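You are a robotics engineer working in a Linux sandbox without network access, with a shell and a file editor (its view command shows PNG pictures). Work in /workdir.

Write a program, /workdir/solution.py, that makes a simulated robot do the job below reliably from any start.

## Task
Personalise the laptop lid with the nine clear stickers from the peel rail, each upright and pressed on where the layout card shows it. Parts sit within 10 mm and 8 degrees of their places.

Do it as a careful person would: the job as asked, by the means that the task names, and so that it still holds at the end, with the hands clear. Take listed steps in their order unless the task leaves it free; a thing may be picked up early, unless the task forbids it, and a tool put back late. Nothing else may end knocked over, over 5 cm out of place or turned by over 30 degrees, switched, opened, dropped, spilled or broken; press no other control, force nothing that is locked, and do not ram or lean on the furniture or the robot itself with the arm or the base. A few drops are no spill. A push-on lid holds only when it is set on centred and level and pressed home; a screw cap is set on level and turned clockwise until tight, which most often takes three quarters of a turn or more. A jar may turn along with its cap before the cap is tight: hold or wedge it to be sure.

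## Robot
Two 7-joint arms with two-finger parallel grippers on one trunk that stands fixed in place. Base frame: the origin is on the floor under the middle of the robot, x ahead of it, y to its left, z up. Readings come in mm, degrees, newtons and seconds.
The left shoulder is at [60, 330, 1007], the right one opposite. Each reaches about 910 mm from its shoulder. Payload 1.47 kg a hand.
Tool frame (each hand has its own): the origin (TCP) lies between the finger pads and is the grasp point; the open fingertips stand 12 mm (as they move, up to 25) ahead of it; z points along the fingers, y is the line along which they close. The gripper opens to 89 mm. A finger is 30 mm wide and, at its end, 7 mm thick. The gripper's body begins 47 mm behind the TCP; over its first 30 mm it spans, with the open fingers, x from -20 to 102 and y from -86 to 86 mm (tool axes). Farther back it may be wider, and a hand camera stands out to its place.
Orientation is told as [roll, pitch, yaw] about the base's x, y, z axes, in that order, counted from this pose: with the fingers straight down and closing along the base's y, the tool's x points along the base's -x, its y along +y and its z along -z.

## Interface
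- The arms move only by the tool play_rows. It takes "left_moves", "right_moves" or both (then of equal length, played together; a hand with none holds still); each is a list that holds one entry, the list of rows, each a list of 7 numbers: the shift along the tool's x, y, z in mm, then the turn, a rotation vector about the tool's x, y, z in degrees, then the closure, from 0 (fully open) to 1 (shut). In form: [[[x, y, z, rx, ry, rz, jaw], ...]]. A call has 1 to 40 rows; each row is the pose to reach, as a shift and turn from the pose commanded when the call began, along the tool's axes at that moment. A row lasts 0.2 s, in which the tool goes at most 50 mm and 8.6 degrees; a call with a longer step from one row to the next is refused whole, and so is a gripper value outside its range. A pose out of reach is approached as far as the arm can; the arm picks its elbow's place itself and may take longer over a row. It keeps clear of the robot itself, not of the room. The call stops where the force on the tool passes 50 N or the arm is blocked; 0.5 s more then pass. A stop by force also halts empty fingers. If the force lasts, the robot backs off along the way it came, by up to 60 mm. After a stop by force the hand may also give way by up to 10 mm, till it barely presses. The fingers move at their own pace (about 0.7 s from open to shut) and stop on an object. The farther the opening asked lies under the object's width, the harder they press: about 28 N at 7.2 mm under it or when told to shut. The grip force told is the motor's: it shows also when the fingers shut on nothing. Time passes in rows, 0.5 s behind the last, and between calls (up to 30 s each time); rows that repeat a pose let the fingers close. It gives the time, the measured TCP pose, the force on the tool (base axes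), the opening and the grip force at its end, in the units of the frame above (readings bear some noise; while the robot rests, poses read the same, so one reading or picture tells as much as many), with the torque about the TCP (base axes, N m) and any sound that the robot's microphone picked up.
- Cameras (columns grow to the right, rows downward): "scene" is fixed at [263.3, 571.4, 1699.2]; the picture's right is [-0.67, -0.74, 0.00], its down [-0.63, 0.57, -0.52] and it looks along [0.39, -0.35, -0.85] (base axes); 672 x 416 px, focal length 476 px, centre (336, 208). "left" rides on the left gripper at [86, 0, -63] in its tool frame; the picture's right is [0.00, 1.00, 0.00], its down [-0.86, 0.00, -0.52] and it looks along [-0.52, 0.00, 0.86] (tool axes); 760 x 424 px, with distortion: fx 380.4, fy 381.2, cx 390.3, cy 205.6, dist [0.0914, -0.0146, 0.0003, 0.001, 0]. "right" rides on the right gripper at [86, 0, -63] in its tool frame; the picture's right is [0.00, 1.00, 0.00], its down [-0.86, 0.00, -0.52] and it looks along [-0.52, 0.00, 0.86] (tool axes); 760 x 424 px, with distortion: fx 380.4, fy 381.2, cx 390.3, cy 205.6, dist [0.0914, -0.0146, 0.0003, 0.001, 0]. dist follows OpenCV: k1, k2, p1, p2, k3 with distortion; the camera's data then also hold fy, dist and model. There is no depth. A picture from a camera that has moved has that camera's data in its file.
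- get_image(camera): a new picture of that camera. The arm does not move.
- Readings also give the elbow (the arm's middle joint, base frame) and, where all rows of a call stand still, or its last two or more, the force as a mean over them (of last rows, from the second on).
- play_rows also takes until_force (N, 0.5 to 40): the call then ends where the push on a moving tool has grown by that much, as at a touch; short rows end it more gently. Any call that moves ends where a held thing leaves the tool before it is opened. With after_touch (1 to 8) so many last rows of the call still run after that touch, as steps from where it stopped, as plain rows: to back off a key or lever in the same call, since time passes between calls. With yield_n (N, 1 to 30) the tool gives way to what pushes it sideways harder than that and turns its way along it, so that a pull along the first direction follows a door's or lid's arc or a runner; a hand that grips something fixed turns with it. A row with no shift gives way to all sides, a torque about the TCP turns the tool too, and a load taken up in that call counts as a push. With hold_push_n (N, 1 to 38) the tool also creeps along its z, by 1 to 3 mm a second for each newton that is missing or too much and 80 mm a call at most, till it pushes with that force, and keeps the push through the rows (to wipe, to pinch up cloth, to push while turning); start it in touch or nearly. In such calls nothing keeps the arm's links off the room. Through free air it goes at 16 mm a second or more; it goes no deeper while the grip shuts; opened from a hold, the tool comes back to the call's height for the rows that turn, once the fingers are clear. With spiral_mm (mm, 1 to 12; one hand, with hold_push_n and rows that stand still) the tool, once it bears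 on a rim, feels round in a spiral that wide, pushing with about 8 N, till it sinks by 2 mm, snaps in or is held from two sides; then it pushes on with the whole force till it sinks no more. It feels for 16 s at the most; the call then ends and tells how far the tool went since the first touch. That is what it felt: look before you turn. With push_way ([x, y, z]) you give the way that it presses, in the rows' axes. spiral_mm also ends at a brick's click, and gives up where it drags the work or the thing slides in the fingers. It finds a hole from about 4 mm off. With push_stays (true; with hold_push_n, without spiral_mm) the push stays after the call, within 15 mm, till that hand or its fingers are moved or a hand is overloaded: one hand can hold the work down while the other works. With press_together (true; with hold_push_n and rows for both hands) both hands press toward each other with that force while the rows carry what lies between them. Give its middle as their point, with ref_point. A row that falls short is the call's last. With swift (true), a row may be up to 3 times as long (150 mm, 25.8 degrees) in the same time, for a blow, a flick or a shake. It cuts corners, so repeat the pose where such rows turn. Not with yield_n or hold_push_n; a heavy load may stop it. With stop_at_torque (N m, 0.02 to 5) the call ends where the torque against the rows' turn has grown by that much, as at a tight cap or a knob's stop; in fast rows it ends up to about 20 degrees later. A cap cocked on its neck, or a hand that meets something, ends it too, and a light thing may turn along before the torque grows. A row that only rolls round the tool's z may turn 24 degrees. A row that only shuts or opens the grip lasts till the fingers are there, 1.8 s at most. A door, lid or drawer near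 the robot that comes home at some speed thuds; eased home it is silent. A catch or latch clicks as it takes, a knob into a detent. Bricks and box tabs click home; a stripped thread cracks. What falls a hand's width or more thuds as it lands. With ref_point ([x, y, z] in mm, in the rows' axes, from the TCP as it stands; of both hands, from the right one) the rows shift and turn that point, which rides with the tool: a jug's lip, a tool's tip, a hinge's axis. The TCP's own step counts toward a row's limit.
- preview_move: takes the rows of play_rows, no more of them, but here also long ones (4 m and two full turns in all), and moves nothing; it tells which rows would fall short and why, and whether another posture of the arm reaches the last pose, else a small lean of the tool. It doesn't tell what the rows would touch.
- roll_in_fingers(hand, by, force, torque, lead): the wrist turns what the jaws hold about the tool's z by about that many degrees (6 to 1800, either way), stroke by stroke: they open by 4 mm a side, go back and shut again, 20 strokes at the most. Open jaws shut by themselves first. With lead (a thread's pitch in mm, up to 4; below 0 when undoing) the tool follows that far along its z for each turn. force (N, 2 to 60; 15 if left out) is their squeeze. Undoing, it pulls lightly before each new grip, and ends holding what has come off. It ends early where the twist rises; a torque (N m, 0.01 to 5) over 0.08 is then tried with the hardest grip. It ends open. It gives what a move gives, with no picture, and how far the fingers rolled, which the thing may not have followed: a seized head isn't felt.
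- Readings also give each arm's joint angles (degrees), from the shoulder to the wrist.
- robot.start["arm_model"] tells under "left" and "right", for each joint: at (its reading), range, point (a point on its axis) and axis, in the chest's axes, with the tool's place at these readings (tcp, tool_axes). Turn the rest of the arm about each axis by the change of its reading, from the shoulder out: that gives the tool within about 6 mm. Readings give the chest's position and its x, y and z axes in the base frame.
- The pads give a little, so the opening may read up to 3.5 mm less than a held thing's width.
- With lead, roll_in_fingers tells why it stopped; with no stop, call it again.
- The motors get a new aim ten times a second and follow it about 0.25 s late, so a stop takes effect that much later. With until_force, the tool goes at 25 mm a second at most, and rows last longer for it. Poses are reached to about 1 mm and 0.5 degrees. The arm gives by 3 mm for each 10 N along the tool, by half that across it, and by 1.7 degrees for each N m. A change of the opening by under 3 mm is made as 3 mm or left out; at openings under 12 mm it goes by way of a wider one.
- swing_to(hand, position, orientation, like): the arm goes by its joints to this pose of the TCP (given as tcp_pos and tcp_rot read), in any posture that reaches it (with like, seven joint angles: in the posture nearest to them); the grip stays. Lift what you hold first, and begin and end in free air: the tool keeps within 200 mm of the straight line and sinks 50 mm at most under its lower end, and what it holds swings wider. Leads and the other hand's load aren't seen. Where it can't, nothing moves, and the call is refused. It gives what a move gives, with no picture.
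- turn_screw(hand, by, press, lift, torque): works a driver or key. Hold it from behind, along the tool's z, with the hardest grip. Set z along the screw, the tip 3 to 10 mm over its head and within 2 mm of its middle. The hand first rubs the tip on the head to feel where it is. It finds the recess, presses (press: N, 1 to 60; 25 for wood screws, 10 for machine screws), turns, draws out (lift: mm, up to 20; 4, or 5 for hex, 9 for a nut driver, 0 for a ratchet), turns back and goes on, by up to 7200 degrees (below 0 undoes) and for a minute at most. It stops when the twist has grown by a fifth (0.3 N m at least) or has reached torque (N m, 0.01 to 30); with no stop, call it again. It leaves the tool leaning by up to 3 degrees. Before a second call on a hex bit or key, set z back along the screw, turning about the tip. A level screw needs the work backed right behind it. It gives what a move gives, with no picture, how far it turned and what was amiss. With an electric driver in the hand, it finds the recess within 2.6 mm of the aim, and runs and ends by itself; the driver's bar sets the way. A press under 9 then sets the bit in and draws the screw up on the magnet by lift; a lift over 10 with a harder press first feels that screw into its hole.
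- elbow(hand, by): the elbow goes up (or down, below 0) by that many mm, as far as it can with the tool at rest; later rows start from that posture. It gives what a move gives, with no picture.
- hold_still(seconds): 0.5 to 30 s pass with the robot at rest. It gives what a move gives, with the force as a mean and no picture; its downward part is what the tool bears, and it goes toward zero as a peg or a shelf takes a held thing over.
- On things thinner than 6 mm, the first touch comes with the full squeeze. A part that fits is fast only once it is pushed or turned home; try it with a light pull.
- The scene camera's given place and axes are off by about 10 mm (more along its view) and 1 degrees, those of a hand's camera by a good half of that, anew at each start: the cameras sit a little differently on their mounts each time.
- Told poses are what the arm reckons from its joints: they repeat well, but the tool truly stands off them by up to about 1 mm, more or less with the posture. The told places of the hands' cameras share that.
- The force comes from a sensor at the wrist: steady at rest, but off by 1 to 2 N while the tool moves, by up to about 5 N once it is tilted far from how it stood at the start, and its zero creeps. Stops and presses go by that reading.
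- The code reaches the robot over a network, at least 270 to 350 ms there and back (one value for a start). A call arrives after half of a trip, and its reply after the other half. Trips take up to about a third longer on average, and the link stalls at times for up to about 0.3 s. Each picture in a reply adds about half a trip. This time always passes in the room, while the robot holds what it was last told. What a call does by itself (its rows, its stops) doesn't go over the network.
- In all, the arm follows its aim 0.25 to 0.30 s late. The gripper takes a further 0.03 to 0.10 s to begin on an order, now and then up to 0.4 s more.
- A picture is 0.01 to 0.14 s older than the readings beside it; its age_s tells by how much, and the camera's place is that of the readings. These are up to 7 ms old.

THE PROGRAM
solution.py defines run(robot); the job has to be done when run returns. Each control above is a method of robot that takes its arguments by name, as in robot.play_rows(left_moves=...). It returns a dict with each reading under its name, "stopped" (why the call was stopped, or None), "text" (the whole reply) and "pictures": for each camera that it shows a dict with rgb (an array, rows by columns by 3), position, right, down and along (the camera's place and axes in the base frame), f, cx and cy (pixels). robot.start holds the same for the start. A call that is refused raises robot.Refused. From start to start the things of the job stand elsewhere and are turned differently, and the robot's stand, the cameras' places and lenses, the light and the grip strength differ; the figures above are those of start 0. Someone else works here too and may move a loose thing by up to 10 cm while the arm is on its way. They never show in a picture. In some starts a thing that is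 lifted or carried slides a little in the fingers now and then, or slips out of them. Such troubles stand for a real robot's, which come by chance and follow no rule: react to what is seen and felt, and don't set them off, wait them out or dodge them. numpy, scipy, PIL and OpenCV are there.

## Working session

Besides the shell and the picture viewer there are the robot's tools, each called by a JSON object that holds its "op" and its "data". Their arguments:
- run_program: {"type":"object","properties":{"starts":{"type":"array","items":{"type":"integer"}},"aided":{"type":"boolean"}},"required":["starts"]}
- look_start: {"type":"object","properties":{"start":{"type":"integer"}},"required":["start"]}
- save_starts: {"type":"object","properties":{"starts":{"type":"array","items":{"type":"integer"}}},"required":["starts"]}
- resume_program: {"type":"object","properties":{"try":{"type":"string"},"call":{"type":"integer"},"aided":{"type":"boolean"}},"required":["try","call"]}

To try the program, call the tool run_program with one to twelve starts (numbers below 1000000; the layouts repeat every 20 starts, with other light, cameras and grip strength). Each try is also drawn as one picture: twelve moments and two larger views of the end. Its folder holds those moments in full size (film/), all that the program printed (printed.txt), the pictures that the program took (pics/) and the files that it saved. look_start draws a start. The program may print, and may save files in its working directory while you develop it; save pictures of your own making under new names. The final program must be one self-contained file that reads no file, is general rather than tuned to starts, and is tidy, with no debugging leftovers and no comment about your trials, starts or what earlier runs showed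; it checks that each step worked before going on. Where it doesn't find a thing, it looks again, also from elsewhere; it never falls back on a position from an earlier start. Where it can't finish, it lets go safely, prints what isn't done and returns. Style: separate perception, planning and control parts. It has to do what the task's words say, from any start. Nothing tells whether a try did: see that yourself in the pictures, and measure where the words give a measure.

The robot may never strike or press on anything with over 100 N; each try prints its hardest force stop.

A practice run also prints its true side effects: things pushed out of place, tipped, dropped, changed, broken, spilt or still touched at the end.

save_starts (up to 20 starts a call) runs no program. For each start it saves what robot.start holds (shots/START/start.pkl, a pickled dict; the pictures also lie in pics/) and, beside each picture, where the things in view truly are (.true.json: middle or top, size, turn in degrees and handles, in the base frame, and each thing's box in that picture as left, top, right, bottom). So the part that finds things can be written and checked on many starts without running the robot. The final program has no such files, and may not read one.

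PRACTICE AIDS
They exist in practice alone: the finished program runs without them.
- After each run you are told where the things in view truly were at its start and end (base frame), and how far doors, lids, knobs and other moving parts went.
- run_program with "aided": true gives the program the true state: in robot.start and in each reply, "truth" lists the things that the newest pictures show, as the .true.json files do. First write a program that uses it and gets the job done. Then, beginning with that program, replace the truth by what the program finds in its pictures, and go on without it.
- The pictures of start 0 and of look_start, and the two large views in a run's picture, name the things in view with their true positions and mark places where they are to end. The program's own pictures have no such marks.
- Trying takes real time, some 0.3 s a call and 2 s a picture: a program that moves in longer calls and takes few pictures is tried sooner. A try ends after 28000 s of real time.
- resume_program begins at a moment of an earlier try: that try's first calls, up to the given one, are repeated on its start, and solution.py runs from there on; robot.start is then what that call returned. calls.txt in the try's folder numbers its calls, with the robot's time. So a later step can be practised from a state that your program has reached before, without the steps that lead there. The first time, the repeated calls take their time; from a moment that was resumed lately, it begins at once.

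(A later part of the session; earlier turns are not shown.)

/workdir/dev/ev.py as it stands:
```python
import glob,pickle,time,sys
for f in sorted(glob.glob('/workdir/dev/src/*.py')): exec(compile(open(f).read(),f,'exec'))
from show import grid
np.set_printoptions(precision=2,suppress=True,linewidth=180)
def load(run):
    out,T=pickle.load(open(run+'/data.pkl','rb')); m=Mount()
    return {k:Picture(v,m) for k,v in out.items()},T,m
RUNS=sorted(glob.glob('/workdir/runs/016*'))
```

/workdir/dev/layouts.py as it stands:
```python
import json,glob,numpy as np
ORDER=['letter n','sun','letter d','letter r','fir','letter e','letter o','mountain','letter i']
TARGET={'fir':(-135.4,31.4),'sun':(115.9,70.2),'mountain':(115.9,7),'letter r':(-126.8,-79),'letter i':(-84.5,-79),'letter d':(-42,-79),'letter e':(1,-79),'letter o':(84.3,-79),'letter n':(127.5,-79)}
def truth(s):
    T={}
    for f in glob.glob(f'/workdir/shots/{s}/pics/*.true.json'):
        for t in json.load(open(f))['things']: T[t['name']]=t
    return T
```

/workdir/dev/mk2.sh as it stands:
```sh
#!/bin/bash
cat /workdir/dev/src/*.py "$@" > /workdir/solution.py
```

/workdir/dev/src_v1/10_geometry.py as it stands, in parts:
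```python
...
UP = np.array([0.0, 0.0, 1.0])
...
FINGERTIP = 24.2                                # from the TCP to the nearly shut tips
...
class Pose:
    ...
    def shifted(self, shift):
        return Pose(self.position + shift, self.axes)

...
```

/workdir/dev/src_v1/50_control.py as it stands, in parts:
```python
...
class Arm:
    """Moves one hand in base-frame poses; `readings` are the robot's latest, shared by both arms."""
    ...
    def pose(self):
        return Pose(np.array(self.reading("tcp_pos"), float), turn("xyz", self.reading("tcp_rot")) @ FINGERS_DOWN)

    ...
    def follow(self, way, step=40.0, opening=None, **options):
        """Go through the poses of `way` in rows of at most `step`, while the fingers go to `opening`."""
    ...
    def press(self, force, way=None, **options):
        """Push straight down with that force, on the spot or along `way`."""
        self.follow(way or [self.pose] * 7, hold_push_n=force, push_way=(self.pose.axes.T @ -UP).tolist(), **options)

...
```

```bash
cd /workdir/dev; cat src/10_geometry.py; cat spy.py e25.py e21.py; cat sum.sh; ls ../runs | tail -12
```

```text
"""Put the clear stickers from the peel rail on the laptop lid, as the layout card shows them.

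The left hand's camera reads the card and ties it to the lid by the print that both show. Each
sticker is pinched at its overhanging end, peeled off, rolled down on its place, released under
pressure and rubbed flat. Where the left arm cannot do both the pick and the laying, the right hand
peels the sticker and hands it over.
"""
import itertools
from collections import Counter
from dataclasses import dataclass

import cv2
import numpy as np
from scipy.ndimage import gaussian_filter, maximum_filter1d
from scipy.optimize import least_squares, linear_sum_assignment
from scipy.spatial.transform import Rotation

# ----------------------------------------------------------------------------
# Dimensions and geometry (mm, degrees, newtons; base frame unless stated)
# ----------------------------------------------------------------------------

UP = np.array([0.0, 0.0, 1.0])
FINGERS_DOWN = np.diag([-1.0, 1.0, -1.0])       # tool axes at roll = pitch = yaw = 0
FINGERTIP = 24.2                                # from the TCP to the nearly shut tips
FINGER_THICKNESS = 7.0
FULL_OPENING = 89.0
SHOULDER_CLEARANCE = 262.0                      # of a wrist from the other arm's shoulder
CAMERA_SEAT = np.array([86.0, 0.0, -63.0])      # hand camera, tool frame
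CAMERA_CLEAR_RAY = np.array([-0.40, 0.0, 0.917])

STICKER_COUNT = 9
STICKER_LENGTH = 52.0
STICKER_WIDTH = 38.0
TAB = STICKER_LENGTH / 3                        # the end part that folds up in the fingers
GRIP_DEPTH = 13.5                               # how much of the tab the fingers take
PLACE_TOLERANCE = (10.0, 8.0)
WORK_HEIGHT = 790.0                             # rough level of lid and rail, for the first search
CARD_FACING = np.array([-0.88, 0.0, 0.475])     # rough normal of a card that leans back and faces the robot


class Trouble(Exception):
    """A step did not work out."""


def turn(axis, degrees):
    return Rotation.from_euler(axis, degrees, degrees=True).as_matrix()


def heading_vector(heading):
    return turn("z", heading)[:, 0]


def heading_of(vector):
    return float(np.degrees(np.arctan2(vector[1], vector[0])))


def wrapped(degrees):
    return (degrees + 180.0) % 360.0 - 180.0


def hand_axes(heading, dip, spin):
    """Fingers point along `heading`, `dip` below level.

    `spin` puts the camera behind (0), to the right (90), ahead (180) or to the left (-90).
    """
    return turn("z", heading) @ turn("y", dip - 90) @ turn("z", spin) @ FINGERS_DOWN


@dataclass
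class Pose:
    position: np.ndarray
    axes: np.ndarray

    def shifted(self, shift):
        return Pose(self.position + shift, self.axes)

    def turn_to(self, other):
        """Rotation vector to the other pose, in this pose's axes."""
        return Rotation.from_matrix(self.axes.T @ other.axes).as_rotvec(degrees=True)

    def is_near(self, other, mm, degrees):
        return (np.linalg.norm(other.position - self.position) < mm
                and np.linalg.norm(self.turn_to(other)) < degrees)


@dataclass
class Spot:
    """A place on a level surface, with the heading that is 'up' for what lies there."""
    position: np.ndarray
    heading: float

    def point(self, ahead, left):
        return self.position + turn("z", self.heading) @ [ahead, left, 0.0]

    def moved(self, ahead, left, degrees=0.0):
        return Spot(self.point(ahead, left), wrapped(self.heading + degrees))

    def offset_of(self, other):
        """(ahead, left, degrees) that lead from this spot to the other."""
        ahead, left, _ = turn("z", -self.heading) @ (other.position - self.position)
        return np.array([ahead, left, wrapped(other.heading - self.heading)])

    def is_near(self, other, mm, degrees):
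        offset = self.offset_of(other)
        return np.hypot(*offset[:2]) < mm and abs(offset[2]) < degrees


class Kinematics:
    """The joints of one arm, from the model that the robot tells."""

    def __init__(self, start, side):
        model = start["arm_model"][side]
        chest, origin = np.array(start["chest axes"]).T, np.array(start["chest position"])
        self.rest = np.array(model["at"], float)
        self.limits = np.array(model["range"], float)
        self.limits[3, 0] = 28.0        # the elbow is never stretched out
        self.limits[5, 0] = 0.0         # the wrist bends one way only, so that no move has to flip it
        self.points = np.array(model["point"]) @ chest.T + origin
        self.shoulder, self.other_shoulder = self.points[1], self.points[1] * [1, -1, 1]
        axes = np.array(model["axis"]) @ chest.T
        self.axes = axes / np.linalg.norm(axes, axis=1, keepdims=True)
        tool_axes = Rotation.from_matrix(chest @ np.array(model["tool_axes"]).T).as_matrix()
        self.tool = Pose(chest @ model["tcp"] + origin, tool_axes)

    def forward(self, joints):
        """The tool's pose, the Jacobian (turns weighted as a 300 mm lever) and the wrist's place."""
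        turns = Rotation.from_rotvec(self.axes * (joints - self.rest)[:, None], degrees=True).as_matrix()
        rotation, shift = np.eye(3), np.zeros(3)
        points, axes = np.empty((7, 3)), np.empty((7, 3))
        for i in range(7):
            points[i], axes[i] = rotation @ self.points[i] + shift, rotation @ self.axes[i]
            rotation = rotation @ turns[i]
            shift = points[i] - rotation @ self.points[i]
        pose = Pose(rotation @ self.tool.position + shift, rotation @ self.tool.axes)
        return pose, np.vstack([np.cross(axes, pose.position - points).T, 300 * axes.T]), points[5]

    def solve(self, goal, seed):
        """Joint angles for a pose, by damped least squares from a seed; or None."""
        joints, (lowest, highest) = np.array(seed, float), (self.limits + [8, -8]).T
        for _ in range(40):
            pose, jacobian, wrist = self.forward(joints)
            error = np.r_[goal.position - pose.position, 300 * cv2.Rodrigues(goal.axes @ pose.axes.T)[0].ravel()]
            if np.abs(error).max() < 0.5:
                return joints if np.linalg.norm(wrist - self.other_shoulder) > SHOULDER_CLEARANCE else None
            for _ in range(2):
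                step = np.degrees(jacobian.T @ np.linalg.solve(jacobian @ jacobian.T + 100 * np.eye(6), error))
                jacobian[:, np.where(step > 0, joints >= highest, joints <= lowest)] = 0
            joints = np.clip(joints + step * 30 / max(np.abs(step).max(), 30), lowest, highest)
        return None

    def strain(self, joints):
        """Low for postures far from the joints' ends and from singularities, with the elbow up."""
        room = np.minimum(joints - self.limits[:, 0], self.limits[:, 1] - joints)
        dexterity = np.linalg.svd(self.forward(joints)[1], compute_uv=False)[-1]
        return np.sum((15 / room) ** 2) + (60 / dexterity) ** 2 + (joints[2] / 50) ** 2

    def posture(self, poses, current=None):
        """Easiest joint angles at the first pose from which the others follow, or None."""
        base = heading_of(poses[0].position - self.shoulder) * self.axes[0, 2]
        best, lowest = None, np.inf
        for wrist, roll in itertools.product((-140, -70, 0, 70, 140), (-110, 0, 110)):
            chain = [np.array([base, 10, 0, 110, wrist, 60 - abs(wrist) / 4, roll], float)]
            for pose in poses:
                chain.append(self.solve(pose, chain[-1]))
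                if chain[-1] is None:
                    break
            else:
                cost = max(self.strain(joints) for joints in chain[1:])
                if current is not None:
                    cost += np.abs(chain[1] - current).max() / 150
                if cost < lowest:
                    best, lowest = chain[1], cost
        return best


# ---- development logging (not part of the final program)
import functools, time as _time, traceback, pickle as _pickle
_TARGET={'fir':(-135.4,31.4),'sun':(115.9,70.2),'mountain':(115.9,7),'letter r':(-126.8,-79),'letter i':(-84.5,-79),'letter d':(-42,-79),'letter e':(1,-79),'letter o':(84.3,-79),'letter n':(127.5,-79)}
_T={}; _N=[0]; _JOB=[None]
np.set_printoptions(precision=1,suppress=True,linewidth=200)
def _name(m): return min(_TARGET,key=lambda k:np.hypot(_TARGET[k][0]+22+m.place[1],_TARGET[k][1]-20.5-m.place[0]))
def _state(k):
    t=_T.get(f'clear {k} sticker'); lap=_T.get('laptop')
    if not t or not lap: return ''
    goal=Spot(np.array(lap['centre'],float),lap['yaw']-90).moved(_TARGET[k][1],-_TARGET[k][0])
    return f"[{k}: off {goal.offset_of(Spot(np.array(t['centre'],float),t['yaw']+90))} tilt {t['tilt']} z {t['foot_top_z']}]"
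class _Spy:
    def __init__(self,robot): self._r=robot; self.start=robot.start; self.Refused=robot.Refused; self._take(robot.start)
    def _take(self,r): _T.update({t['name']:t for t in r.get('truth',[])})
    def __getattr__(self,n):
        def call(**k):
            _N[0]+=1
            try: r=getattr(self._r,n)(**k)
            except self.Refused as e: _N[0]-=1; print('##   REFUSED call',_N[0],n,k.get('hand'),np.round(k.get('like',0)),str(e)[:150]); raise
            self._take(r)
            if r.get('stopped'): print('##   STOP call',_N[0],n,r['stopped'],[x for x in k if 'moves' not in x],r['text'][:200].replace('\n',' '))
            return r
        return call
def _wrap(cls,n):
    f=getattr(cls,n)
    def g(self,*a,**k):
        _JOB[0]=self
        for x in a:
            if isinstance(x,Motif): self._m=_name(x)
            if isinstance(x,Fetch): print('##  ',x)
        try: return f(self,*a,**k)
        except Trouble as e: print('##   TROUBLE in',n,e); raise
        finally:
            rd=self.left.readings
            print('##',n,'call',_N[0],'t',rd['clock'],'w',rd['left_width'],rd['right_width'],_state(self._m) if hasattr(self,'_m') else '',flush=True)
            if n=='read_card' and self.lid is not None:
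                print('##   lid',self.lid.spot.position,round(self.lid.spot.heading,1),'mount',self.left.mount.error,len(self.motifs))
                try: _pickle.dump((self.left.mount.error,self.lid.spot.position,self.lid.spot.heading,[vars(m) for m in self.motifs]),open('state.pkl','wb'))
                except Exception as e: print(e)
            if n=='survey_rail':
                for m,s in self.on_rail.items():
                    t=_T.get(f'clear {_name(m)} sticker')
                    print('##   ',_name(m),s.position,round(s.heading,1),Spot(np.array(t['centre'],float),t['yaw']+90).offset_of(s) if t else '')
    setattr(cls,n,g)
for _n in ('read_card','survey_rail','peel','hand_over','lay','release','rub_down','put_back','search_lid'):
    if hasattr(Job,_n): _wrap(Job,_n)
_mm=match_motif
import sys as _sys
def match_motif(picture,motif,spot,*a):
    r=_mm(picture,motif,spot,*a); who=_sys._getframe(1).f_code.co_name
    if who in('peel','lay','lies_in_place'): print('##   see',who,_name(motif),round(r[0],2),spot.offset_of(r[1]))
    return r
_loc=Lid.locate
def _locate(self,p,reach):
    r=_loc(self,p,reach)
    if r is None or not r.is_near(self.spot,1.5,.7): print('##   lid',_sys._getframe(2).f_code.co_name,_sys._getframe(2).f_lineno,None if r is None else self.spot.offset_of(r))
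    return r
Lid.locate=_locate
_ks=lid_kept_still
def lid_kept_still(*a):
    r=_ks(*a)
    if not r: print('##   lid moved at touch-down')
    return r
_fl=Job.feel_lid
def _feel(self,p):
    r=_fl(self,p); print('##   felt',p,r); return r
Job.feel_lid=_feel
_run=run
def run(robot):
    try: _run(_Spy(robot))
    except Exception: print('## CRASH',traceback.format_exc())
    for k in _TARGET: print('## END',_state(k))
    print('\n'*3000)

_pr=Arm.press
def _press(self,*a,**k):
    f=_sys._getframe(1)
    if f.f_code.co_name=='touch_down':
        w=f.f_locals['way']
        print('##   rolled',round(float((self.pose.position-w.down.position)[2]),1),self.reading('wrist_force'),_state(_JOB[0]._m))
    return _pr(self,*a,**k)
Arm.press=_press
_td=Job.touch_down
def _touch(self,way):
    r=_td(self,way)
    if not r: print('##   TROUBLE touch_down rejected',self.left.pose.position-way.down.position,self.left.reading('wrist_force'))
    return r
Job.touch_down=_touch

_fo=Arm.follow
def _follow(self,way,*a,**k):
    p0=self.pose
    _fo(self,way,*a,**k)
    d=way[-1]; who=_sys._getframe(1)
    print('##     call',_N[0],self.side,who.f_code.co_name,who.f_back.f_code.co_name,{x:y for x,y in k.items() if x!='push_way'},'off',self.pose.position-d.position,'turn',d.turn_to(self.pose),'F',self.reading('wrist_force'),'stop',self.readings['stopped'],'J',self.joints,'t',self.readings['clock'])
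Arm.follow=_follow
_td=Job.touch_down
def _touch(self,way):
    r=_td(self,way)
    print('##   touch_down',r,'off',self.left.pose.position-way.down.position,way.down.turn_to(self.left.pose),_state(self._m))
    return r
Job.touch_down=_touch
#!/bin/bash
# compact summary of runs
for r in "$@"; do echo "== $r"; grep -E 'STOP|TROUBLE|CRASH|Setback|one:|Cannot|##   lid [a-z]|Error|  File' $r/printed.txt | grep -v ' None$' | cut -c1-170
grep '##   see' $r/printed.txt | python3 -c "
import sys,re,collections
d=collections.defaultdict(list)
for l in sys.stdin:
    m=re.match(r'##   see (\w+) (.*?) (-?[\d.]+) \[(.*)\]',l); v=[float(x) for x in m[4].split()]
    d[m[1]].append(f'{m[2][-3:].strip()[-3:] if not m[2].startswith(\"letter\") else m[2][-1]}:{float(m[3]):.2f}({v[0]:.0f},{v[1]:.0f},{v[2]:.0f})')
for k in ('lay',): print(k,*d[k])
"
grep '## END' $r/printed.txt | sed -E 's/## END \[(letter )?//; s/: off//; s/tilt 0 z \[77[678].0, 77[89].0\]\]//' | tr -s ' ' | tr '\n' ' '; echo; done
044_start307
045_start307
046_start307
047_start307
048_start310
048_start311
048_start313
048_start314
048_start316
048_start318
048_start319
048_start329
```

```bash
cd /workdir/runs; ls 048_start329; cut -c1-220 048_start329/printed.txt | head -80
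```

```text
calls.txt
film
film.png
pics
printed.txt
solution.py
state.pkl
##   felt [592.2 262.6 778. ] [592.2 262.6 777.3]
## read_card call 26 t 54.4 w 0.0 88.8 
##   lid [577.6 261.  777.3] -178.6 mount [ 0.1  2.3 -2.8  0.  -0.3 -0.3] 9
## survey_rail call 35 t 71.5 w 88.3 88.8 
##    letter d [ 562.  -106.4  809.1] -9.9 [0.9 0.7 0.1]
##    letter i [ 510.1 -402.2  809.1] -9.9 [ 0.2 -0.1  0.1]
##    letter r [ 553.  -156.1  809.1] -9.9 [1.  0.1 0.1]
##    letter e [ 535.9 -254.7  809.1] -9.9 [0.8 0.4 0.1]
##    mountain [ 518.7 -352.9  809.1] -9.9 [0.7 0.3 0.1]
##    fir [ 544.3 -205.2  809.1] -9.9 [ 0.4 -0.2  0.1]
##    sun [569.5 -57.2 809.1] -9.9 [ 0.5 -0.1  0.1]
##    letter n [578.1  -7.7 809.1] -9.9 [0.  0.4 0.1]
##    letter o [ 527.3 -303.5  809.1] -9.9 [0.2 0.6 0.1]
##   see peel letter r 0.98 [-0.2  0.5  0. ]
## peel call 42 t 90.0 w 0.5 88.8 [letter r: off [142.5 300.2 169. ] tilt 31 z [907.0, 934.0]]
##   Fetch(side='left', dip=30, spin=90)
##   lid hover_over 1106 None
##   rolled 1.2 [0.9, 0.3, 0.5] [letter r: off [8.2 0.5 0. ] tilt 7 z [777.0, 797.0]]
##   see lay letter r 0.94 [-1.7 -0.3  6. ]
## lay call 50 t 104.6 w 0.5 88.8 [letter r: off [6.2 1.5 0. ] tilt 0 z [778.0, 795.0]]
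## release call 54 t 112.3 w 0.0 88.8 [letter r: off [-1.8  1.6  0. ] tilt 0 z [777.0, 778.0]]
## rub_down call 60 t 130.6 w 0.0 88.8 [letter r: off [-1.8  1.6  0. ] tilt 0 z [777.0, 778.0]]
##   lid tick_off 1010 None
##   see lies_in_place letter r 0.99 [-1.6  0.9  0. ]
##   see peel letter i 0.99 [-0.   0.2  0. ]
## peel call 71 t 150.6 w 88.8 0.5 [letter i: off [189.7 586.7 169. ] tilt 31 z [908.0, 935.0]]
## hand_over call 79 t 170.8 w 0.5 37.9 [letter i: off [250.8 187.5   0. ] tilt 90 z [1001.0, 1043.0]]
##   Fetch(side='right', dip=30, spin=90)
##   REFUSED call 80 swing_to left [  9.   3.  -4. 116.  -0.  56.  97.] it found no way there; nothing moved
##   rolled 2.7 [-0.1, -0.1, 1.2] [letter i: off [-7.5  0.   0. ] tilt 0 z [777.0, 795.0]]
##   see lay letter i 0.94 [ 0.6 -0.2  0. ]
## lay call 89 t 191.5 w 0.5 37.9 [letter i: off [-7.5  0.   0. ] tilt 0 z [777.0, 795.0]]
## release call 93 t 199.4 w 0.0 37.9 [letter i: off [ 1.5 -0.1  0. ] tilt 0 z [777.0, 778.0]]
## rub_down call 98 t 212.1 w 0.0 37.9 [letter i: off [ 1.5 -0.1  0. ] tilt 0 z [777.0, 778.0]]
##   see lies_in_place letter i 0.58 [-6.6 -0.3  0. ]
##   see lies_in_place letter i 0.99 [ 1.3 -0.3  0. ]
##   see peel letter d 0.98 [-0.6  0.2  0. ]
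## peel call 108 t 228.5 w 0.5 37.9 [letter d: off [132.6 335.1 169. ] tilt 31 z [906.0, 933.0]]
##   Fetch(side='left', dip=30, spin=90)
##   rolled 1.8 [0.4, -0.2, 0.3] [letter d: off [7.7 1.3 0. ] tilt 9 z [777.0, 798.0]]
##   see lay letter d 0.93 [-0.4 -0.   3. ]
## lay call 117 t 245.6 w 0.5 37.9 [letter d: off [8.7 1.2 0. ] tilt 0 z [778.0, 795.0]]
## release call 123 t 256.8 w 0.0 37.9 [letter d: off [-74.8  -3.6  30. ] tilt 32 z [740.0, 774.0]]
## rub_down call 129 t 275.0 w 0.0 37.9 [letter d: off [-78.8  -4.5  30. ] tilt 23 z [740.0, 765.0]]
##   lid tick_off 1010 [-4.5  0.9  0.7]
##   see lies_in_place letter d 0.0 [-11.2  17.   -9. ]
##   see lies_in_place letter d 0.0 [ 4.9 15.6  6. ]
##   see lies_in_place letter d 0.0 [-11.1  17.   -9. ]
##   see lies_in_place letter d 0.0 [12.5 17.2  9. ]
## rub_down call 147 t 315.1 w 0.0 37.9 [letter d: off [-78.8  -4.5  30. ] tilt 23 z [740.0, 765.0]]
##   see peel letter e 0.98 [0.  0.8 0. ]
## peel call 155 t 328.6 w 0.5 37.9 [letter e: off [174.2 522.  168. ] tilt 31 z [907.0, 934.0]]
##   Fetch(side='left', dip=30, spin=90)
##   rolled 1.8 [0.2, -0.2, 0.2] [letter e: off [7.  2.5 0. ] tilt 8 z [777.0, 798.0]]
##   see lay letter e 0.92 [-1.3  0.5  3. ]
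## lay call 163 t 344.1 w 0.5 37.9 [letter e: off [8.  2.5 0. ] tilt 0 z [777.0, 795.0]]
## release call 167 t 351.8 w 0.0 37.9 [letter e: off [-1.   1.8  0. ] tilt 0 z [777.0, 778.0]]
## rub_down call 173 t 369.9 w 0.0 37.9 [letter e: off [-1.   1.8  0. ] tilt 0 z [777.0, 778.0]]
##   see lies_in_place letter e 0.99 [-1.5  1.5  0. ]
##   see peel letter n 0.98 [-0.   0.6  0. ]
## peel call 182 t 384.5 w 0.5 37.9 [letter n: off [121.7 405.2 168. ] tilt 31 z [907.0, 933.0]]
##   Fetch(side='left', dip=30, spin=90)
##   rolled 2.9 [0.5, -0.1, 0.1] [letter n: off [7.6 1.9 0. ] tilt 7 z [777.0, 797.0]]
##   see lay letter n 0.94 [-1.3  0.7  3. ]
## lay call 190 t 399.4 w 0.5 37.9 [letter n: off [7.6 1.9 0. ] tilt 0 z [778.0, 795.0]]
## release call 194 t 407.1 w 0.0 37.9 [letter n: off [-1.5  1.2  0. ] tilt 0 z [777.0, 778.0]]
## rub_down call 200 t 425.5 w 0.0 37.9 [letter n: off [-1.5  1.2  0. ] tilt 0 z [777.0, 778.0]]
##   see lies_in_place letter n 0.98 [-1.7  1.1  0. ]
##   see peel letter o 0.98 [-0.2  0.6  0. ]
## peel call 209 t 439.8 w 0.5 37.9 [letter o: off [185.  654.9 169. ] tilt 31 z [907.0, 934.0]]
##   Fetch(side='left', dip=30, spin=90)
##   rolled 1.6 [0.9, -0.1, 0.3] [letter o: off [8.1 2.7 0. ] tilt 9 z [777.0, 798.0]]
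##   see lay letter o 0.92 [-1.3  0.4  3. ]
## lay call 217 t 454.1 w 0.5 37.9 [letter o: off [7.1 2.8 0. ] tilt 0 z [777.0, 795.0]]
## release call 221 t 461.8 w 0.0 37.9 [letter o: off [-0.9  2.   0. ] tilt 0 z [777.0, 778.0]]
## rub_down call 227 t 479.8 w 0.0 37.9 [letter o: off [-0.9  2.   0. ] tilt 0 z [777.0, 778.0]]
##   see lies_in_place letter o 0.99 [-1.7  1.4  0. ]
##   see peel fir 0.99 [-0.4  0.8  0. ]
## peel call 236 t 494.2 w 0.5 37.9 [fir: off [ 51.2 338.  168. ] tilt 31 z [907.0, 934.0]]
##   Fetch(side='left', dip=30, spin=90)
```

```bash
cd /workdir/runs; sed -n 112,126p 048_start329/calls.txt | cut -c1-420; echo; sed -n 58,68p 048_start313/calls.txt | cut -c1-420; grep -n -B3 -A6 'STOP' 048_start313/printed.txt | cut -c1-420; grep -n -B4 -A4 'STOP' 048_start310/printed.txt | cut -c1-420
```

```text
112 237.7 s play_rows
113 238.0 s get_image
114 239.7 s play_rows
115 243.4 s play_rows
116 245.6 s play_rows
117 245.9 s get_image
118 248.0 s play_rows
119 250.4 s play_rows
120 252.2 s play_rows
121 253.9 s play_rows
122 255.5 s play_rows
123 256.8 s play_rows
124 258.4 s play_rows
125 260.7 s play_rows
126 266.7 s play_rows

58 142.4 s play_rows
59 145.9 s play_rows
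60 148.1 s play_rows
61 148.4 s get_image
62 150.4 s play_rows
63 153.3 s play_rows
64 154.9 s play_rows
65 156.1 s play_rows
66 157.8 s play_rows
67 160.1 s play_rows
68 166.1 s play_rows
33-##   rolled 1.9 [-0.1, -0.3, 0.5] [fir: off [-9.4  2.6  0. ] tilt 0 z [777.0, 795.0]]
34-##   see lay fir 0.9 [0.4 0.4 0. ]
35-## lay call 116 t 273.3 w 0.4 38.1 [fir: off [-9.4  2.6  0. ] tilt 0 z [777.0, 795.0]]
36:##   STOP call 117 play_rows stopped in row 2 (left hand): the force on the tool passed its limit at 50 N (the readings are from after the stop); the commanded pose is now the measured one ['hold_push_n', 'push_way'] clock: 274.9 left_tcp_pos: [735.7, 470.7, 804.2] left_tcp_rot: [-4.8, -0.2, 90.2] left_wrist_force: [0.9, -0.5, 1.7] left_wrist_torque: [-0.01, -0.02, 0.01] left_width: 15.5 left_gripper_force: 0.0 le
37-## release call 120 t 280.2 w 0.0 38.1 [fir: off [-4.4  1.6  1. ] tilt 0 z [777.0, 778.0]]
38-## rub_down call 126 t 298.1 w 0.0 38.1 [fir: off [-4.4  1.6  1. ] tilt 0 z [777.0, 778.0]]
39-##   see lies_in_place fir 0.99 [-3.7  1.1  0. ]
40-##   see peel mountain 0.99 [ 0.1 -0.   0. ]
41-## peel call 135 t 312.4 w 0.4 38.1 [mountain: off [-124.  -535.1    1. ] tilt 31 z [906.0, 933.0]]
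42-##   Fetch(side='left', dip=30, spin=90)
38-##   Fetch(side='left', dip=30, spin=90)
39-##   rolled 2.8 [-0.3, 0.0, 0.6] [mountain: off [5.  0.9 0. ] tilt 0 z [777.0, 795.0]]
40-##   see lay mountain 0.92 [ 0.  -0.9  3. ]
41-## lay call 129 t 294.6 w 0.4 38.1 [mountain: off [6.  0.9 0. ] tilt 0 z [777.0, 795.0]]
42:##   STOP call 130 play_rows stopped in row 2 (left hand): the force on the tool passed its limit at 50 N (the readings are from after the stop); the commanded pose is now the measured one ['hold_push_n', 'push_way'] clock: 296.3 left_tcp_pos: [690.9, 169.9, 803.4] left_tcp_rot: [1.9, 0.1, 90.0] left_wrist_force: [-0.4, 0.0, 1.2] left_wrist_torque: [0.0, 0.03, 0.01] left_width: 15.9 left_gripper_force: 0.1 left_jo
43-## release call 134 t 303.4 w 0.0 38.1 [mountain: off [-2.   0.9  0. ] tilt 0 z [777.0, 778.0]]
44-## rub_down call 139 t 316.5 w 0.0 38.1 [mountain: off [-2.   0.9  0. ] tilt 0 z [777.0, 778.0]]
45-##   see lies_in_place mountain 0.94 [0.7 0.1 3. ]
46-##   see peel letter n 0.98 [-1.2 -0.1  0. ]
```

```bash
cd /workdir/dev; cat e24.py; cat two.py; cat rp.py | head -40; cat ed.py
```

```text
def run(robot):
    np.set_printoptions(precision=1,suppress=True,linewidth=200)
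    rd=dict(robot.start)
    global Kinematics
    Kinematics=lambda *a: None
    arm=Arm(robot,'left',rd); arm.opening=0
    def st(way):
        t=([t for t in robot.get_image(camera='left').get('truth',[]) if 'sun' in t['name']]+[dict(centre=0,tilt=None,foot_top_z=[])])[0]
        return f"off {arm.pose.position-way.down.position} F {rd['left_wrist_force']} c {t['centre']} tilt {t['tilt']} {t['foot_top_z']} {rd['stopped'] or ''}"
    for kind,dz,dip in TRIALS:
        place=Spot(np.array([764.,219.7,777.1+dz]),-0.2)
        way=(LayDown if kind=='new' else OldLayDown)(place,Fetch('right',30,90),dip,place)
        arm.move([way.hover])
        arm.move(2*way.roll[:1])
        roll=[p for p in way.roll[1:] if p.position[2]-way.down.position[2]+dz>1]
        if kind=='new': arm.follow(roll,step=8,until_force=12)
        else: arm.follow(roll[1:],until_force=12)
        print(kind,dz,dip,'|',st(way),flush=True)
        arm.follow([p for p in way.roll[::-1] if p.position[2]>arm.pose.position[2]]+[way.hover])
    print('\n'*3000)
TRIALS=[("new",0,100)]*4+[("new",2,100)]*4+[("new",2,105)]*2+[("new",4,100)]*2+[("new",dz,dip) for dz in (-3,-6,-9) for dip in (95,105)]+[("old",2,100)]*3

_ap=Job.apply; _CNT=[0]
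def _apply(self,*a,**k):
    _CNT[0]+=1
    if _CNT[0]>2: raise RuntimeError('enough')
    return _ap(self,*a,**k)
Job.apply=_apply
from ev import *
import json
def pics(run):
    m=Mount(); out=[]
    for f in sorted(glob.glob(f'/workdir/runs/{run}/pics/*_left.png'))[1:]:
        d=json.load(open(f[:-3]+'json')); d['rgb']=cv2.imread(f)[:,:,::-1]; out.append(Picture(d,m))
    try:
        e,p,h,M=pickle.load(open(f'/workdir/runs/{run}/state.pkl','rb')); m.error=e; ms=[]
        for v in M: k=Motif.__new__(Motif); k.__dict__.update(v); ms.append(k)
        return out,Spot(p,h),ms
    except FileNotFoundError: return out,None,None
from layouts import TARGET
def name(m): return min(TARGET,key=lambda k:np.hypot(TARGET[k][0]+22+m.place[1],TARGET[k][1]-20.5-m.place[0]))
def edit(p,*pairs):
    p='/workdir/dev/src/'+p; s=open(p).read()
    for a,b in pairs:
        assert s.count(a)==1,(p,a,s.count(a))
        s=s.replace(a,b)
    open(p,'w').write(s)
def between(p,a,b=None):
    s=open('/workdir/dev/src/'+p).read(); i=s.index(a); return s[i:s.index(b,i)] if b else s[i:]
```

```bash
cd /workdir/dev; cat > e26.py <<'EOF'

def run(robot):
    np.set_printoptions(precision=1,suppress=True,linewidth=200)
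    rd=dict(robot.start)
    global Kinematics
    Kinematics=lambda *a: None
    arm=Arm(robot,'left',rd); arm.opening=0
    p0=arm.pose
    y=p0.axes[:,1]*[1,1,0]; y/=np.linalg.norm(y); ahead=y if y@p0.axes[:,2]<0 else -y
    B=np.array([ahead,np.cross(UP,ahead),UP])
    tip0=p0.position+FINGERTIP*p0.axes[:,2]
    print('dip',np.degrees(np.arctan2(-p0.axes[2,2],p0.axes[:,2]@ahead)),'tip',tip0,'ahead',ahead)
    def st(tag,pic=True):
        s=''
        if pic:
            T=robot.get_image(camera='left').get('truth',[])
            S=sorted([t for t in T if 'sticker' in t['name']],key=lambda t:np.linalg.norm(np.array(t['centre'])-tip0))
            if S: t=S[0]; s=f"{t['name'][6:-8]} c {B@(np.array(t['centre'])-tip0)} yaw {t['yaw']} tilt {t['tilt']} {t['foot_top_z']}"
            s+=str([t['centre'] for t in T if t['name']=='laptop'])
        print(tag,'hand',B@(arm.pose.position-p0.position),'F',B@rd['left_wrist_force'],'w',rd['left_width'],s,(rd['stopped'] or '')[:70],'t',rd['clock'],flush=True)
    def to(on,up=0): return p0.shifted(on*ahead+up*UP)
    def rel(on,up=0): return arm.pose.shifted(on*ahead+up*UP)
    st('start')
    trial(arm,st,to,rel,ahead)
    arm.follow([rel(-5,24)],step=8); st('up')
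    print('\n'*3000)
EOF
cat > v.py <<'EOF'
def trial(arm,st,to,rel,ahead):
    arm.press(12,[rel(-2)]*5,opening=16); st('open')
    for b in (-10,-18,-26):
        arm.press(8,[to(b,(arm.pose.position-to(0).position)[2])],step=3); st('wipe')
EOF
./mk2.sh e26.py v.py
```

```text
(no output)
```

{"op": "resume_program", "data": {"try": "048_start329", "call": 117, "aided": true}}

```text
start 329: the program ran to its end; ended at 259 s after 11 calls; force stops 0; side effects: none; picture: runs/049_start329/film.png
truly, at the start (base frame, mm): laptop middle [596.0, 273.0, 753.0], turned -89.0 degrees; clear letter n sticker middle [578.0, -8.0, 810.0], turned -100.0 degrees; clear sun sticker middle [569.0, -57.0, 810.0], turned -100.0 degrees; clear letter d sticker middle [561.0, -107.0, 810.0], turned -100.0 degrees; clear letter r sticker middle [552.0, -156.0, 810.0], turned -100.0 degrees; clear fir sticker middle [544.0, -205.0, 810.0], turned -100.0 degrees; clear letter e sticker middle [535.0, -255.0, 810.0], turned -100.0 degrees; clear letter o sticker middle [527.0, -304.0, 810.0], turned -100.0 degrees; clear mountain sticker middle [518.0, -353.0, 810.0], turned -100.0 degrees; clear letter i sticker middle [510.0, -402.0, 810.0], turned -100.0 degrees; sticker peel rail middle [581.0, -212.0, 775.0], turned -100.0 degrees; motorbike sticker middle [576.0, 250.0, 778.0], turned 100.0 degrees; laptop lid middle [595.0, 273.0, 772.0], turned to -0.0 degrees (shut 0.0, open 100.0); backing of the hello sticker middle [772.0, -210.0, 740.0], turned -77.0 degrees; clear hello sticker middle [774.0, -219.0, 740.0], turned -77.0 degrees; backing of the explore sticker middle [762.0, -372.0, 740.0], turned -97.0 degrees
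truly, at the end (base frame, mm): laptop middle [596.0, 273.0, 753.0], turned -89.0 degrees; clear letter n sticker middle [578.0, -8.0, 810.0], turned -100.0 degrees; clear sun sticker middle [569.0, -57.0, 810.0], turned -100.0 degrees; clear letter d sticker middle [677.0, 231.0, 778.0], turned 91.0 degrees; clear letter r sticker middle [679.0, 146.0, 778.0], turned 91.0 degrees; clear fir sticker middle [544.0, -205.0, 810.0], turned -100.0 degrees; clear letter e sticker middle [535.0, -254.0, 810.0], turned -100.0 degrees; clear letter o sticker middle [527.0, -304.0, 810.0], turned -100.0 degrees; clear mountain sticker middle [518.0, -353.0, 810.0], turned -100.0 degrees; clear letter i sticker middle [676.0, 189.0, 778.0], turned 91.0 degrees; laptop lid middle [595.0, 273.0, 772.0], turned to -0.0 degrees (shut 0.0, open 100.0); motorbike sticker middle [576.0, 250.0, 778.0], turned 100.0 degrees; backing paper scrap middle [861.0, 207.0, 740.0], its own corners [[813.0, 199.0, 740.0], [833.0, 177.0, 740.0], [866.0, 171.0, 740.0], [877.0, 249.0, 740.0]], 100% lying open; printer tray extension middle [894.0, 144.0, 766.0], slid to 0.0 (shut 0.0, open 82.0); printer paper flap middle [890.0, 126.0, 763.0], turned to 90.0 degrees (shut 0.0, open 90.0); layout card middle [890.0, 390.0, 829.0], turned -90.0 degrees
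truly, parts that move: laptop lid turns from 0 (shut) to 100 (open) degrees: -0 at the start, -0 to -0 on the way, -0 at the end; printer power button slides from 0 (shut) to 2 (open) mm: -0 at the start, -0 to -0 on the way, -0 at the end; printer copy button slides from 0 (shut) to 2 (open) mm: -0 at the start, -0 to -0 on the way, -0 at the end; printer tray extension slides from 0 (shut) to 82 (open) mm: 0 at the start, 0 to 0 on the way, 0 at the end; printer paper flap turns from 0 (shut) to 90 (open) degrees: 90 at the start, 90 to 90 on the way, 90 at the end; printer scan button slides from 0 (shut) to 2 (open) mm: -0 at the start, -0 to -0 on the way, -0 at the end; printer test button slides from 0 (shut) to 2 (open) mm: -0 at the start, -0 to -0 on the way, -0 at the end
```

```bash
cd /workdir/runs; grep -v '^$' 049_start329/printed.txt; sed -n 110,130p 049_start329/calls.txt
```

```text
dip 94.9999923651758 tip [685.  231.9 779.6] ahead [-1. -0. -0.]
start hand [0. 0. 0.] F [ 5.2 -1.  11.4] w 0.5 letter d c [17.   0.5  6.4] yaw 91.0 tilt 0 [777.0, 795.0][[596.0, 273.0, 753.0]]  t 246.8
open hand [-3.8 -0.1 -1. ] F [ 1.6 -1.  12.5] w 16.3 letter d c [12.   0.6  4.4] yaw 91.0 tilt 0 [777.0, 791.0][[596.0, 273.0, 753.0]]  t 249.4
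wipe hand [-6.5  0.1 -0.6] F [ 6.5 -1.3 11.2] w 17.3 letter d c [10.   0.7  3.4] yaw 91.0 tilt 0 [777.0, 788.0][[596.0, 273.0, 753.0]]  t 251.3
wipe hand [-10.5   0.4  -0.4] F [ 0.2 -0.3  1.2] w 16.1 letter d c [ 8.   0.7 -1.6] yaw 91.0 tilt 0 [777.0, 778.0][[596.0, 273.0, 753.0]] stopped in row 3 (left hand): the held thing left the tool; the comman t 253.2
wipe hand [-25.9   1.3  -0.5] F [4.7 0.6 8.5] w 16.8 letter d c [ 8.   0.7 -1.6] yaw 91.0 tilt 0 [777.0, 778.0][[596.0, 273.0, 753.0]]  t 255.8
up hand [-31.3  -0.   18.7] F [-0.4 -0.1  0. ] w 16.1 letter d c [ 8.   0.7 -1.6] yaw 91.0 tilt 0 [777.0, 778.0][[596.0, 273.0, 753.0]]  t 257.9
110 233.9 s get_image
111 236.6 s play_rows
112 238.6 s play_rows
113 238.9 s get_image
114 240.7 s play_rows
115 244.3 s play_rows
116 246.5 s play_rows
117 246.8 s get_image
118 247.3 s get_image
119 249.4 s play_rows
120 249.7 s get_image
121 251.3 s play_rows
122 251.6 s get_image
123 253.2 s play_rows
124 253.5 s get_image
125 255.8 s play_rows
126 256.1 s get_image
127 257.9 s play_rows
128 258.2 s get_image
```

```bash
cd /workdir/dev; ls -lt e*.py | head -30 | awk '{print $5,$8,$9}' | tr '\n' ';'; echo; for f in e20.py e22.py e23.py; do echo "--- $f"; cat $f | cut -c1-200; done; ls ../runs | tr '\n' ' '
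```

```text
1329 11:13 e26.py;535 10:45 e25.py;1280 10:33 e24.py;802 10:12 e23.py;613 10:06 e22.py;669 09:56 e21.py;790 09:31 e20.py;1094 08:53 e19.py;434 07:14 e18.py;797 07:04 e17.py;1779 07:04 exp.py;814 06:32 e16.py;1222 06:31 e15.py;946 05:59 e14.py;306 05:31 ed.py;2281 04:46 e13.py;2203 04:35 e12.py;379 03:44 ev.py;3600 03:24 e11.py;3140 03:19 e10.py;3790 03:12 e9.py;2787 03:09 e8.py;903 03:05 e7.py;2775 03:01 e6.py;1498 02:57 e5.py;637 02:56 e4.py;862 02:53 e3.py;793 02:52 e2.py;702 02:50 e1.py;
--- e20.py

_fo=Arm.follow
_VERB=[None]
def _follow(self,way,*a,**k):
    _fo(self,way,*a,**k)
    if _VERB[0] is not None:
        d=_VERB[0].down
        print('##     call',_N[0],{x:y for x,y in k.items() if x!='push_way'},'off',self.pose.position-d.position,'turn',d.turn_to(self.pose),'F',self.reading('wrist_force'),'T',self.reading('wrist_to
Arm.follow=_follow
_td=Job.touch_down
def _touch(self,way):
    _VERB[0]=way
    r=_td(self,way); _VERB[0]=None
    print('##   touch_down',r,'down',way.down.position,way.down.axes[:,2]*10,_state(self._m))
    return r
Job.touch_down=_touch
_ap=Job.apply; _CNT=[0]
def _apply(self,*a,**k):
    _CNT[0]+=1
    if _CNT[0]>2: raise RuntimeError('enough')
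    return _ap(self,*a,**k)
Job.apply=_apply
--- e22.py

def run(robot):
    np.set_printoptions(precision=1,suppress=True,linewidth=200)
    s=robot.start
    rd=dict(s)
    class K: pass
    global Kinematics
    Kinematics=lambda *a: None
    arm=Arm(robot,'left',rd); arm.opening=0
    def show(n): print(n,arm.pose.position,rd['left_tcp_rot'],rd['left_wrist_force'],rd.get('left_mean force'),rd['left_wrist_torque'],rd['stopped'],[t for t in rd.get('truth',[]) if 'sun' in t['name'
    show('start'); print(s.get('text'))
    arm.photograph()
    for i in range(3):
        arm.press(12); show('press'); 
        if i==0: print(rd['text'])
    arm.photograph()
--- e23.py

def run(robot):
    np.set_printoptions(precision=1,suppress=True,linewidth=200)
    s=robot.start
    rd=dict(s)
    global Kinematics
    Kinematics=lambda *a: None
    arm=Arm(robot,'left',rd); arm.opening=0
    place=Spot(np.array([764.,219.7,777.1]),-0.2)
    way=LayDown(place,Fetch('right',30,90),100,place)
    print('roll0 off',arm.pose.position-way.roll[0].position,arm.pose.turn_to(way.roll[0]),way.down.position)
    def show(n):
        r=robot.get_image(camera='left')
        t=[t for t in r.get('truth',[]) if 'sun' in t['name']][0]
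        print(n,arm.pose.position-way.down.position,rd['left_tcp_rot'],rd['left_wrist_force'],t['centre'],t['tilt'],t['foot_top_z'])
    show('start')
    for p in way.roll[2:]:
        arm.follow([p],until_force=12); show('roll')
    print('\n'*3000)
002_start9 003_start0 004_start0 005_start0 006_start0 007_start0 008_start0 009_start0 009_start19 009_start5 009_start7 010_start7 011_start0 011_start19 011_start5 011_start7 012_start0 012_start19 012_start5 012_start7 013_start0 014_start0 014_start11 014_start15 014_start17 014_start19 014_start5 014_start7 014_start8 015_start14 015_start9 016_start1 016_start10 016_start13 016_start14 016_start16 016_start4 016_start6 016_start9 017_start9 018_start0 018_start16 018_start6 018_start9 019_start0 019_start1 019_start11 019_start12 019_start13 019_start14 019_start2 019_start3 019_start5 019_start6 019_start7 019_start8 020_start0 020_start11 020_start12 020_start17 020_start5 020_start8 021_start0 021_start11 021_start12 021_start17 021_start5 021_start8 022_start1 022_start8 022_start9 023_start14 023_start16 023_start3 023_start4 023_start6 023_start8 024_start0 024_start5 025_start8 026_start8 027_start8 028_start0 028_start11 028_start12 028_start17 028_start5 028_start8 029_start102 029_start107 029_start110 029_start111 029_start112 029_start113 029_start116 029_start118 030_start0 030_start12 030_start5 031_start0 031_start5 032_start118 033_start203 033_start204 033_start209 033_start218 034_start118 035_start118 036_start118 037_start118 038_start300 038_start301 038_start302 038_start303 038_start304 038_start305 038_start306 038_start307 038_start308 038_start309 039_start307 040_start307 041_start307 042_start304 042_start307 043_start307 044_start307 045_start307 046_start307 047_start307 048_start310 048_start311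 048_start313 048_start314 048_start316 048_start318 048_start319 048_start329 049_start329 
```

```bash
cd /workdir/dev; cat exp.py e17.py e18.py e19.py | cut -c1-220; for r in 028_start0 028_start5 030_start0 030_start12 031_start0 031_start5; do echo == $r; grep -v '^$' ../runs/$r/printed.txt | grep -iE 'var|STOP|exp' | cut -c1-170 | head -12; done
```

```text
np.set_printoptions(precision=0,suppress=True,linewidth=200)
class X:
    keys=['letter n','sun','letter d','letter r','fir','letter e','letter o','mountain','letter i']
    def __init__(s,robot):
        s.rd=rd=dict(robot.start); s.L=Arm(robot,'left',rd); s.R=Arm(robot,'right',rd); s.T={}
        r=s.tr('sticker peel rail'); s.id=int(r['centre'][1])
        s.rail=Spot(np.array(r['centre'])*[1,1,0]+810*UP,r['yaw']+90); s.lap=np.array(s.tr('laptop')['centre'],float)
        s.R.travel([RIGHT_ARM_REST])
    def tr(s,k):
        s.T.update({t['name']:t for t in s.rd['truth']}); return s.T[k]
    def pick(s,i,depth,dip):
        L=s.L; s.k=f'clear {s.keys[i]} sticker'; sp=Spot(np.array(s.tr(s.k)['centre'],float),s.rail.heading); s.dip=dip
        way=Peel(sp.moved(depth-GRIP_DEPTH,0),30,90); L.set_opening(38); L.travel(way.key_poses); L.move([way.ready]+way.approach); L.set_opening(0); L.move(way.lift)
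        s.place=Spot(np.array([s.lap[0]+(-60,0,60)[i%3],s.lap[1]+(-125,-80,125)[i//3],777.7]),0)
        lay=LayDown(s.place,Fetch('left',30,90),dip,s.place)
        L.travel([lay.hover.shifted(30*UP)]+lay.key_poses[1:]); L.move([lay.hover]+lay.roll[:2]); L.follow(lay.roll[2:],until_force=12)
        s.log=[f'({depth},{dip})']; return lay
    def st(s,tag=''):
        t=s.tr(s.k); o=s.place.offset_of(Spot(np.array(t['centre'],float),t['yaw']+90)); L=s.L; tip=L.pose.position+FINGERTIP*L.pose.axes[:,2]; f=s.rd['left_wrist_force']
        s.log.append(f"{tag}({o[0]:.0f},{o[1]:.0f},{o[2]:.0f}) t{t['tilt']:.0f} top{t['foot_top_z'][1]-778:.0f} tip{tip[0]-fold_of(s.place).position[0]:.0f},{tip[2]-777.7:.1f} F{f[0]:.0f},{f[1]:.0f},{f[2]:.0f}"+(' STOP:'
    def out(s): print('##',' | '.join(s.log),flush=True)
SETS={-111:(12,-2,8),-110:(3,0,3),-150:(6,-6,6),-149:(6,-6,6)}
def run(robot):
    x=X(robot); L=x.L; F,SH,F2=SETS[x.id]; print('## set',F,SH,F2)
    for i,(depth,dip) in enumerate(((13.5,82),(13.5,72),(13.5,60),(11,82),(11,72),(11,60),(16,82),(16,72),(16,60))):
      try:
        lay=x.pick(i,depth,dip)
        L.press(F); x.st()
        L.press(F,[L.pose.shifted(SH*lay.ahead)]*5,opening=16); x.st('open')
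        L.stroke(F2,[lay.down.shifted(-26*lay.ahead)],3); stop=x.rd['stopped']
        L.follow([L.pose.shifted(24*UP-5*lay.ahead)],step=8); L.set_opening(0); x.st('end'); x.log.append(str(stop or '')[:40]); x.out()
        if L.holds_film(): print('## HELD'); break
        L.move([lay.hover.shifted(30*UP)])
      except Exception as e: print('##',repr(e)); break
    print('\n'*3000)
def run(robot):
    x=X(robot); L=x.L; J=Job(robot); J.left=L
    for i,(depth,dip) in enumerate(((13.5,82),(13.5,68),(13.5,57),(11,75),(11,68),(11,62),(16,75),(16,68),(16,62))):
      try:
        lay=x.pick(i,depth,dip); x.st()
        J.release(lay); x.st('rel'); J.rub_down(lay); x.st('end'); x.out()
        L.move([lay.hover.shifted(30*UP)])
      except Exception as e: print('##',repr(e)); x.out(); break
    print('\n'*3000)

np.set_printoptions(precision=1,suppress=True,linewidth=200)
def run(robot):
    rd=dict(robot.start); L=Arm(robot,'left',rd); L.opening=0; T={}
    def st(tag):
        T.update({t['name']:t for t in rd['truth']}); t=T['clear letter r sticker']
        print('##',tag,rd['clock'],T['laptop']['centre'],T['laptop']['yaw'],t['centre'],t['tilt'],t['foot_top_z'],L.pose.position+FINGERTIP*L.pose.axes[:,2],rd['left_wrist_force'],(rd['stopped'] or '')[:60])
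    place=Spot(np.array([616,412,777.7]),0); way=LayDown(place,Fetch('left',30,90),95,place); d=L.pose.position-way.roll[1].position; print('##',d)
    print('##',repr(rd['text'][:60]),repr(rd['text'][-300:]))
    if L.pose.position[2]>830: L.follow([Pose(p.position+d,L.pose.axes) for p in way.roll[2:]],until_force=12)
    st('after'); print('##',[(t['name'],t['centre'],t['yaw']) for t in T.values() if 'card' in t['name']],rd['left_wrist_torque'],rd['left_width'])
    rd.update(robot.get_image(camera='scene')); st('pic'); print('##',[(t['name'],t['centre'],t['yaw']) for t in T.values() if 'card' in t['name']])
    print('\n'*3000)
== 028_start0
== 028_start5
## (11,95) | (10,0,0) t0 top17 tip2,5.6 F-7,3,17 | open(8,0,0) t0 top16 tip3,2.0 F-1,1,1 STOP: the force on the too | end(2,0,0) t0 top0 tip-36,19.2 F0,0,-0 | 
## (17.5,95) | (5,0,0) t24 top26 tip3,10.7 F-6,-1,17 | open(9,1,0) t0 top12 tip1,1.4 F-1,0,2 STOP: the force on the too | end(6,1,0) t0 top0 tip-36,19.0 F0,1,-0 | 
## (10,92) | (11,-1,1) t0 top17 tip3,6.2 F-8,-1,18 | open(7,-2,1) t0 top16 tip3,1.7 F0,0,1 STOP: the force on the too | end(2,-2,1) t0 top0 tip-37,17.0 F0,0,-1 | 
== 030_start0
== 030_start12
== 031_start0
== 031_start5
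```

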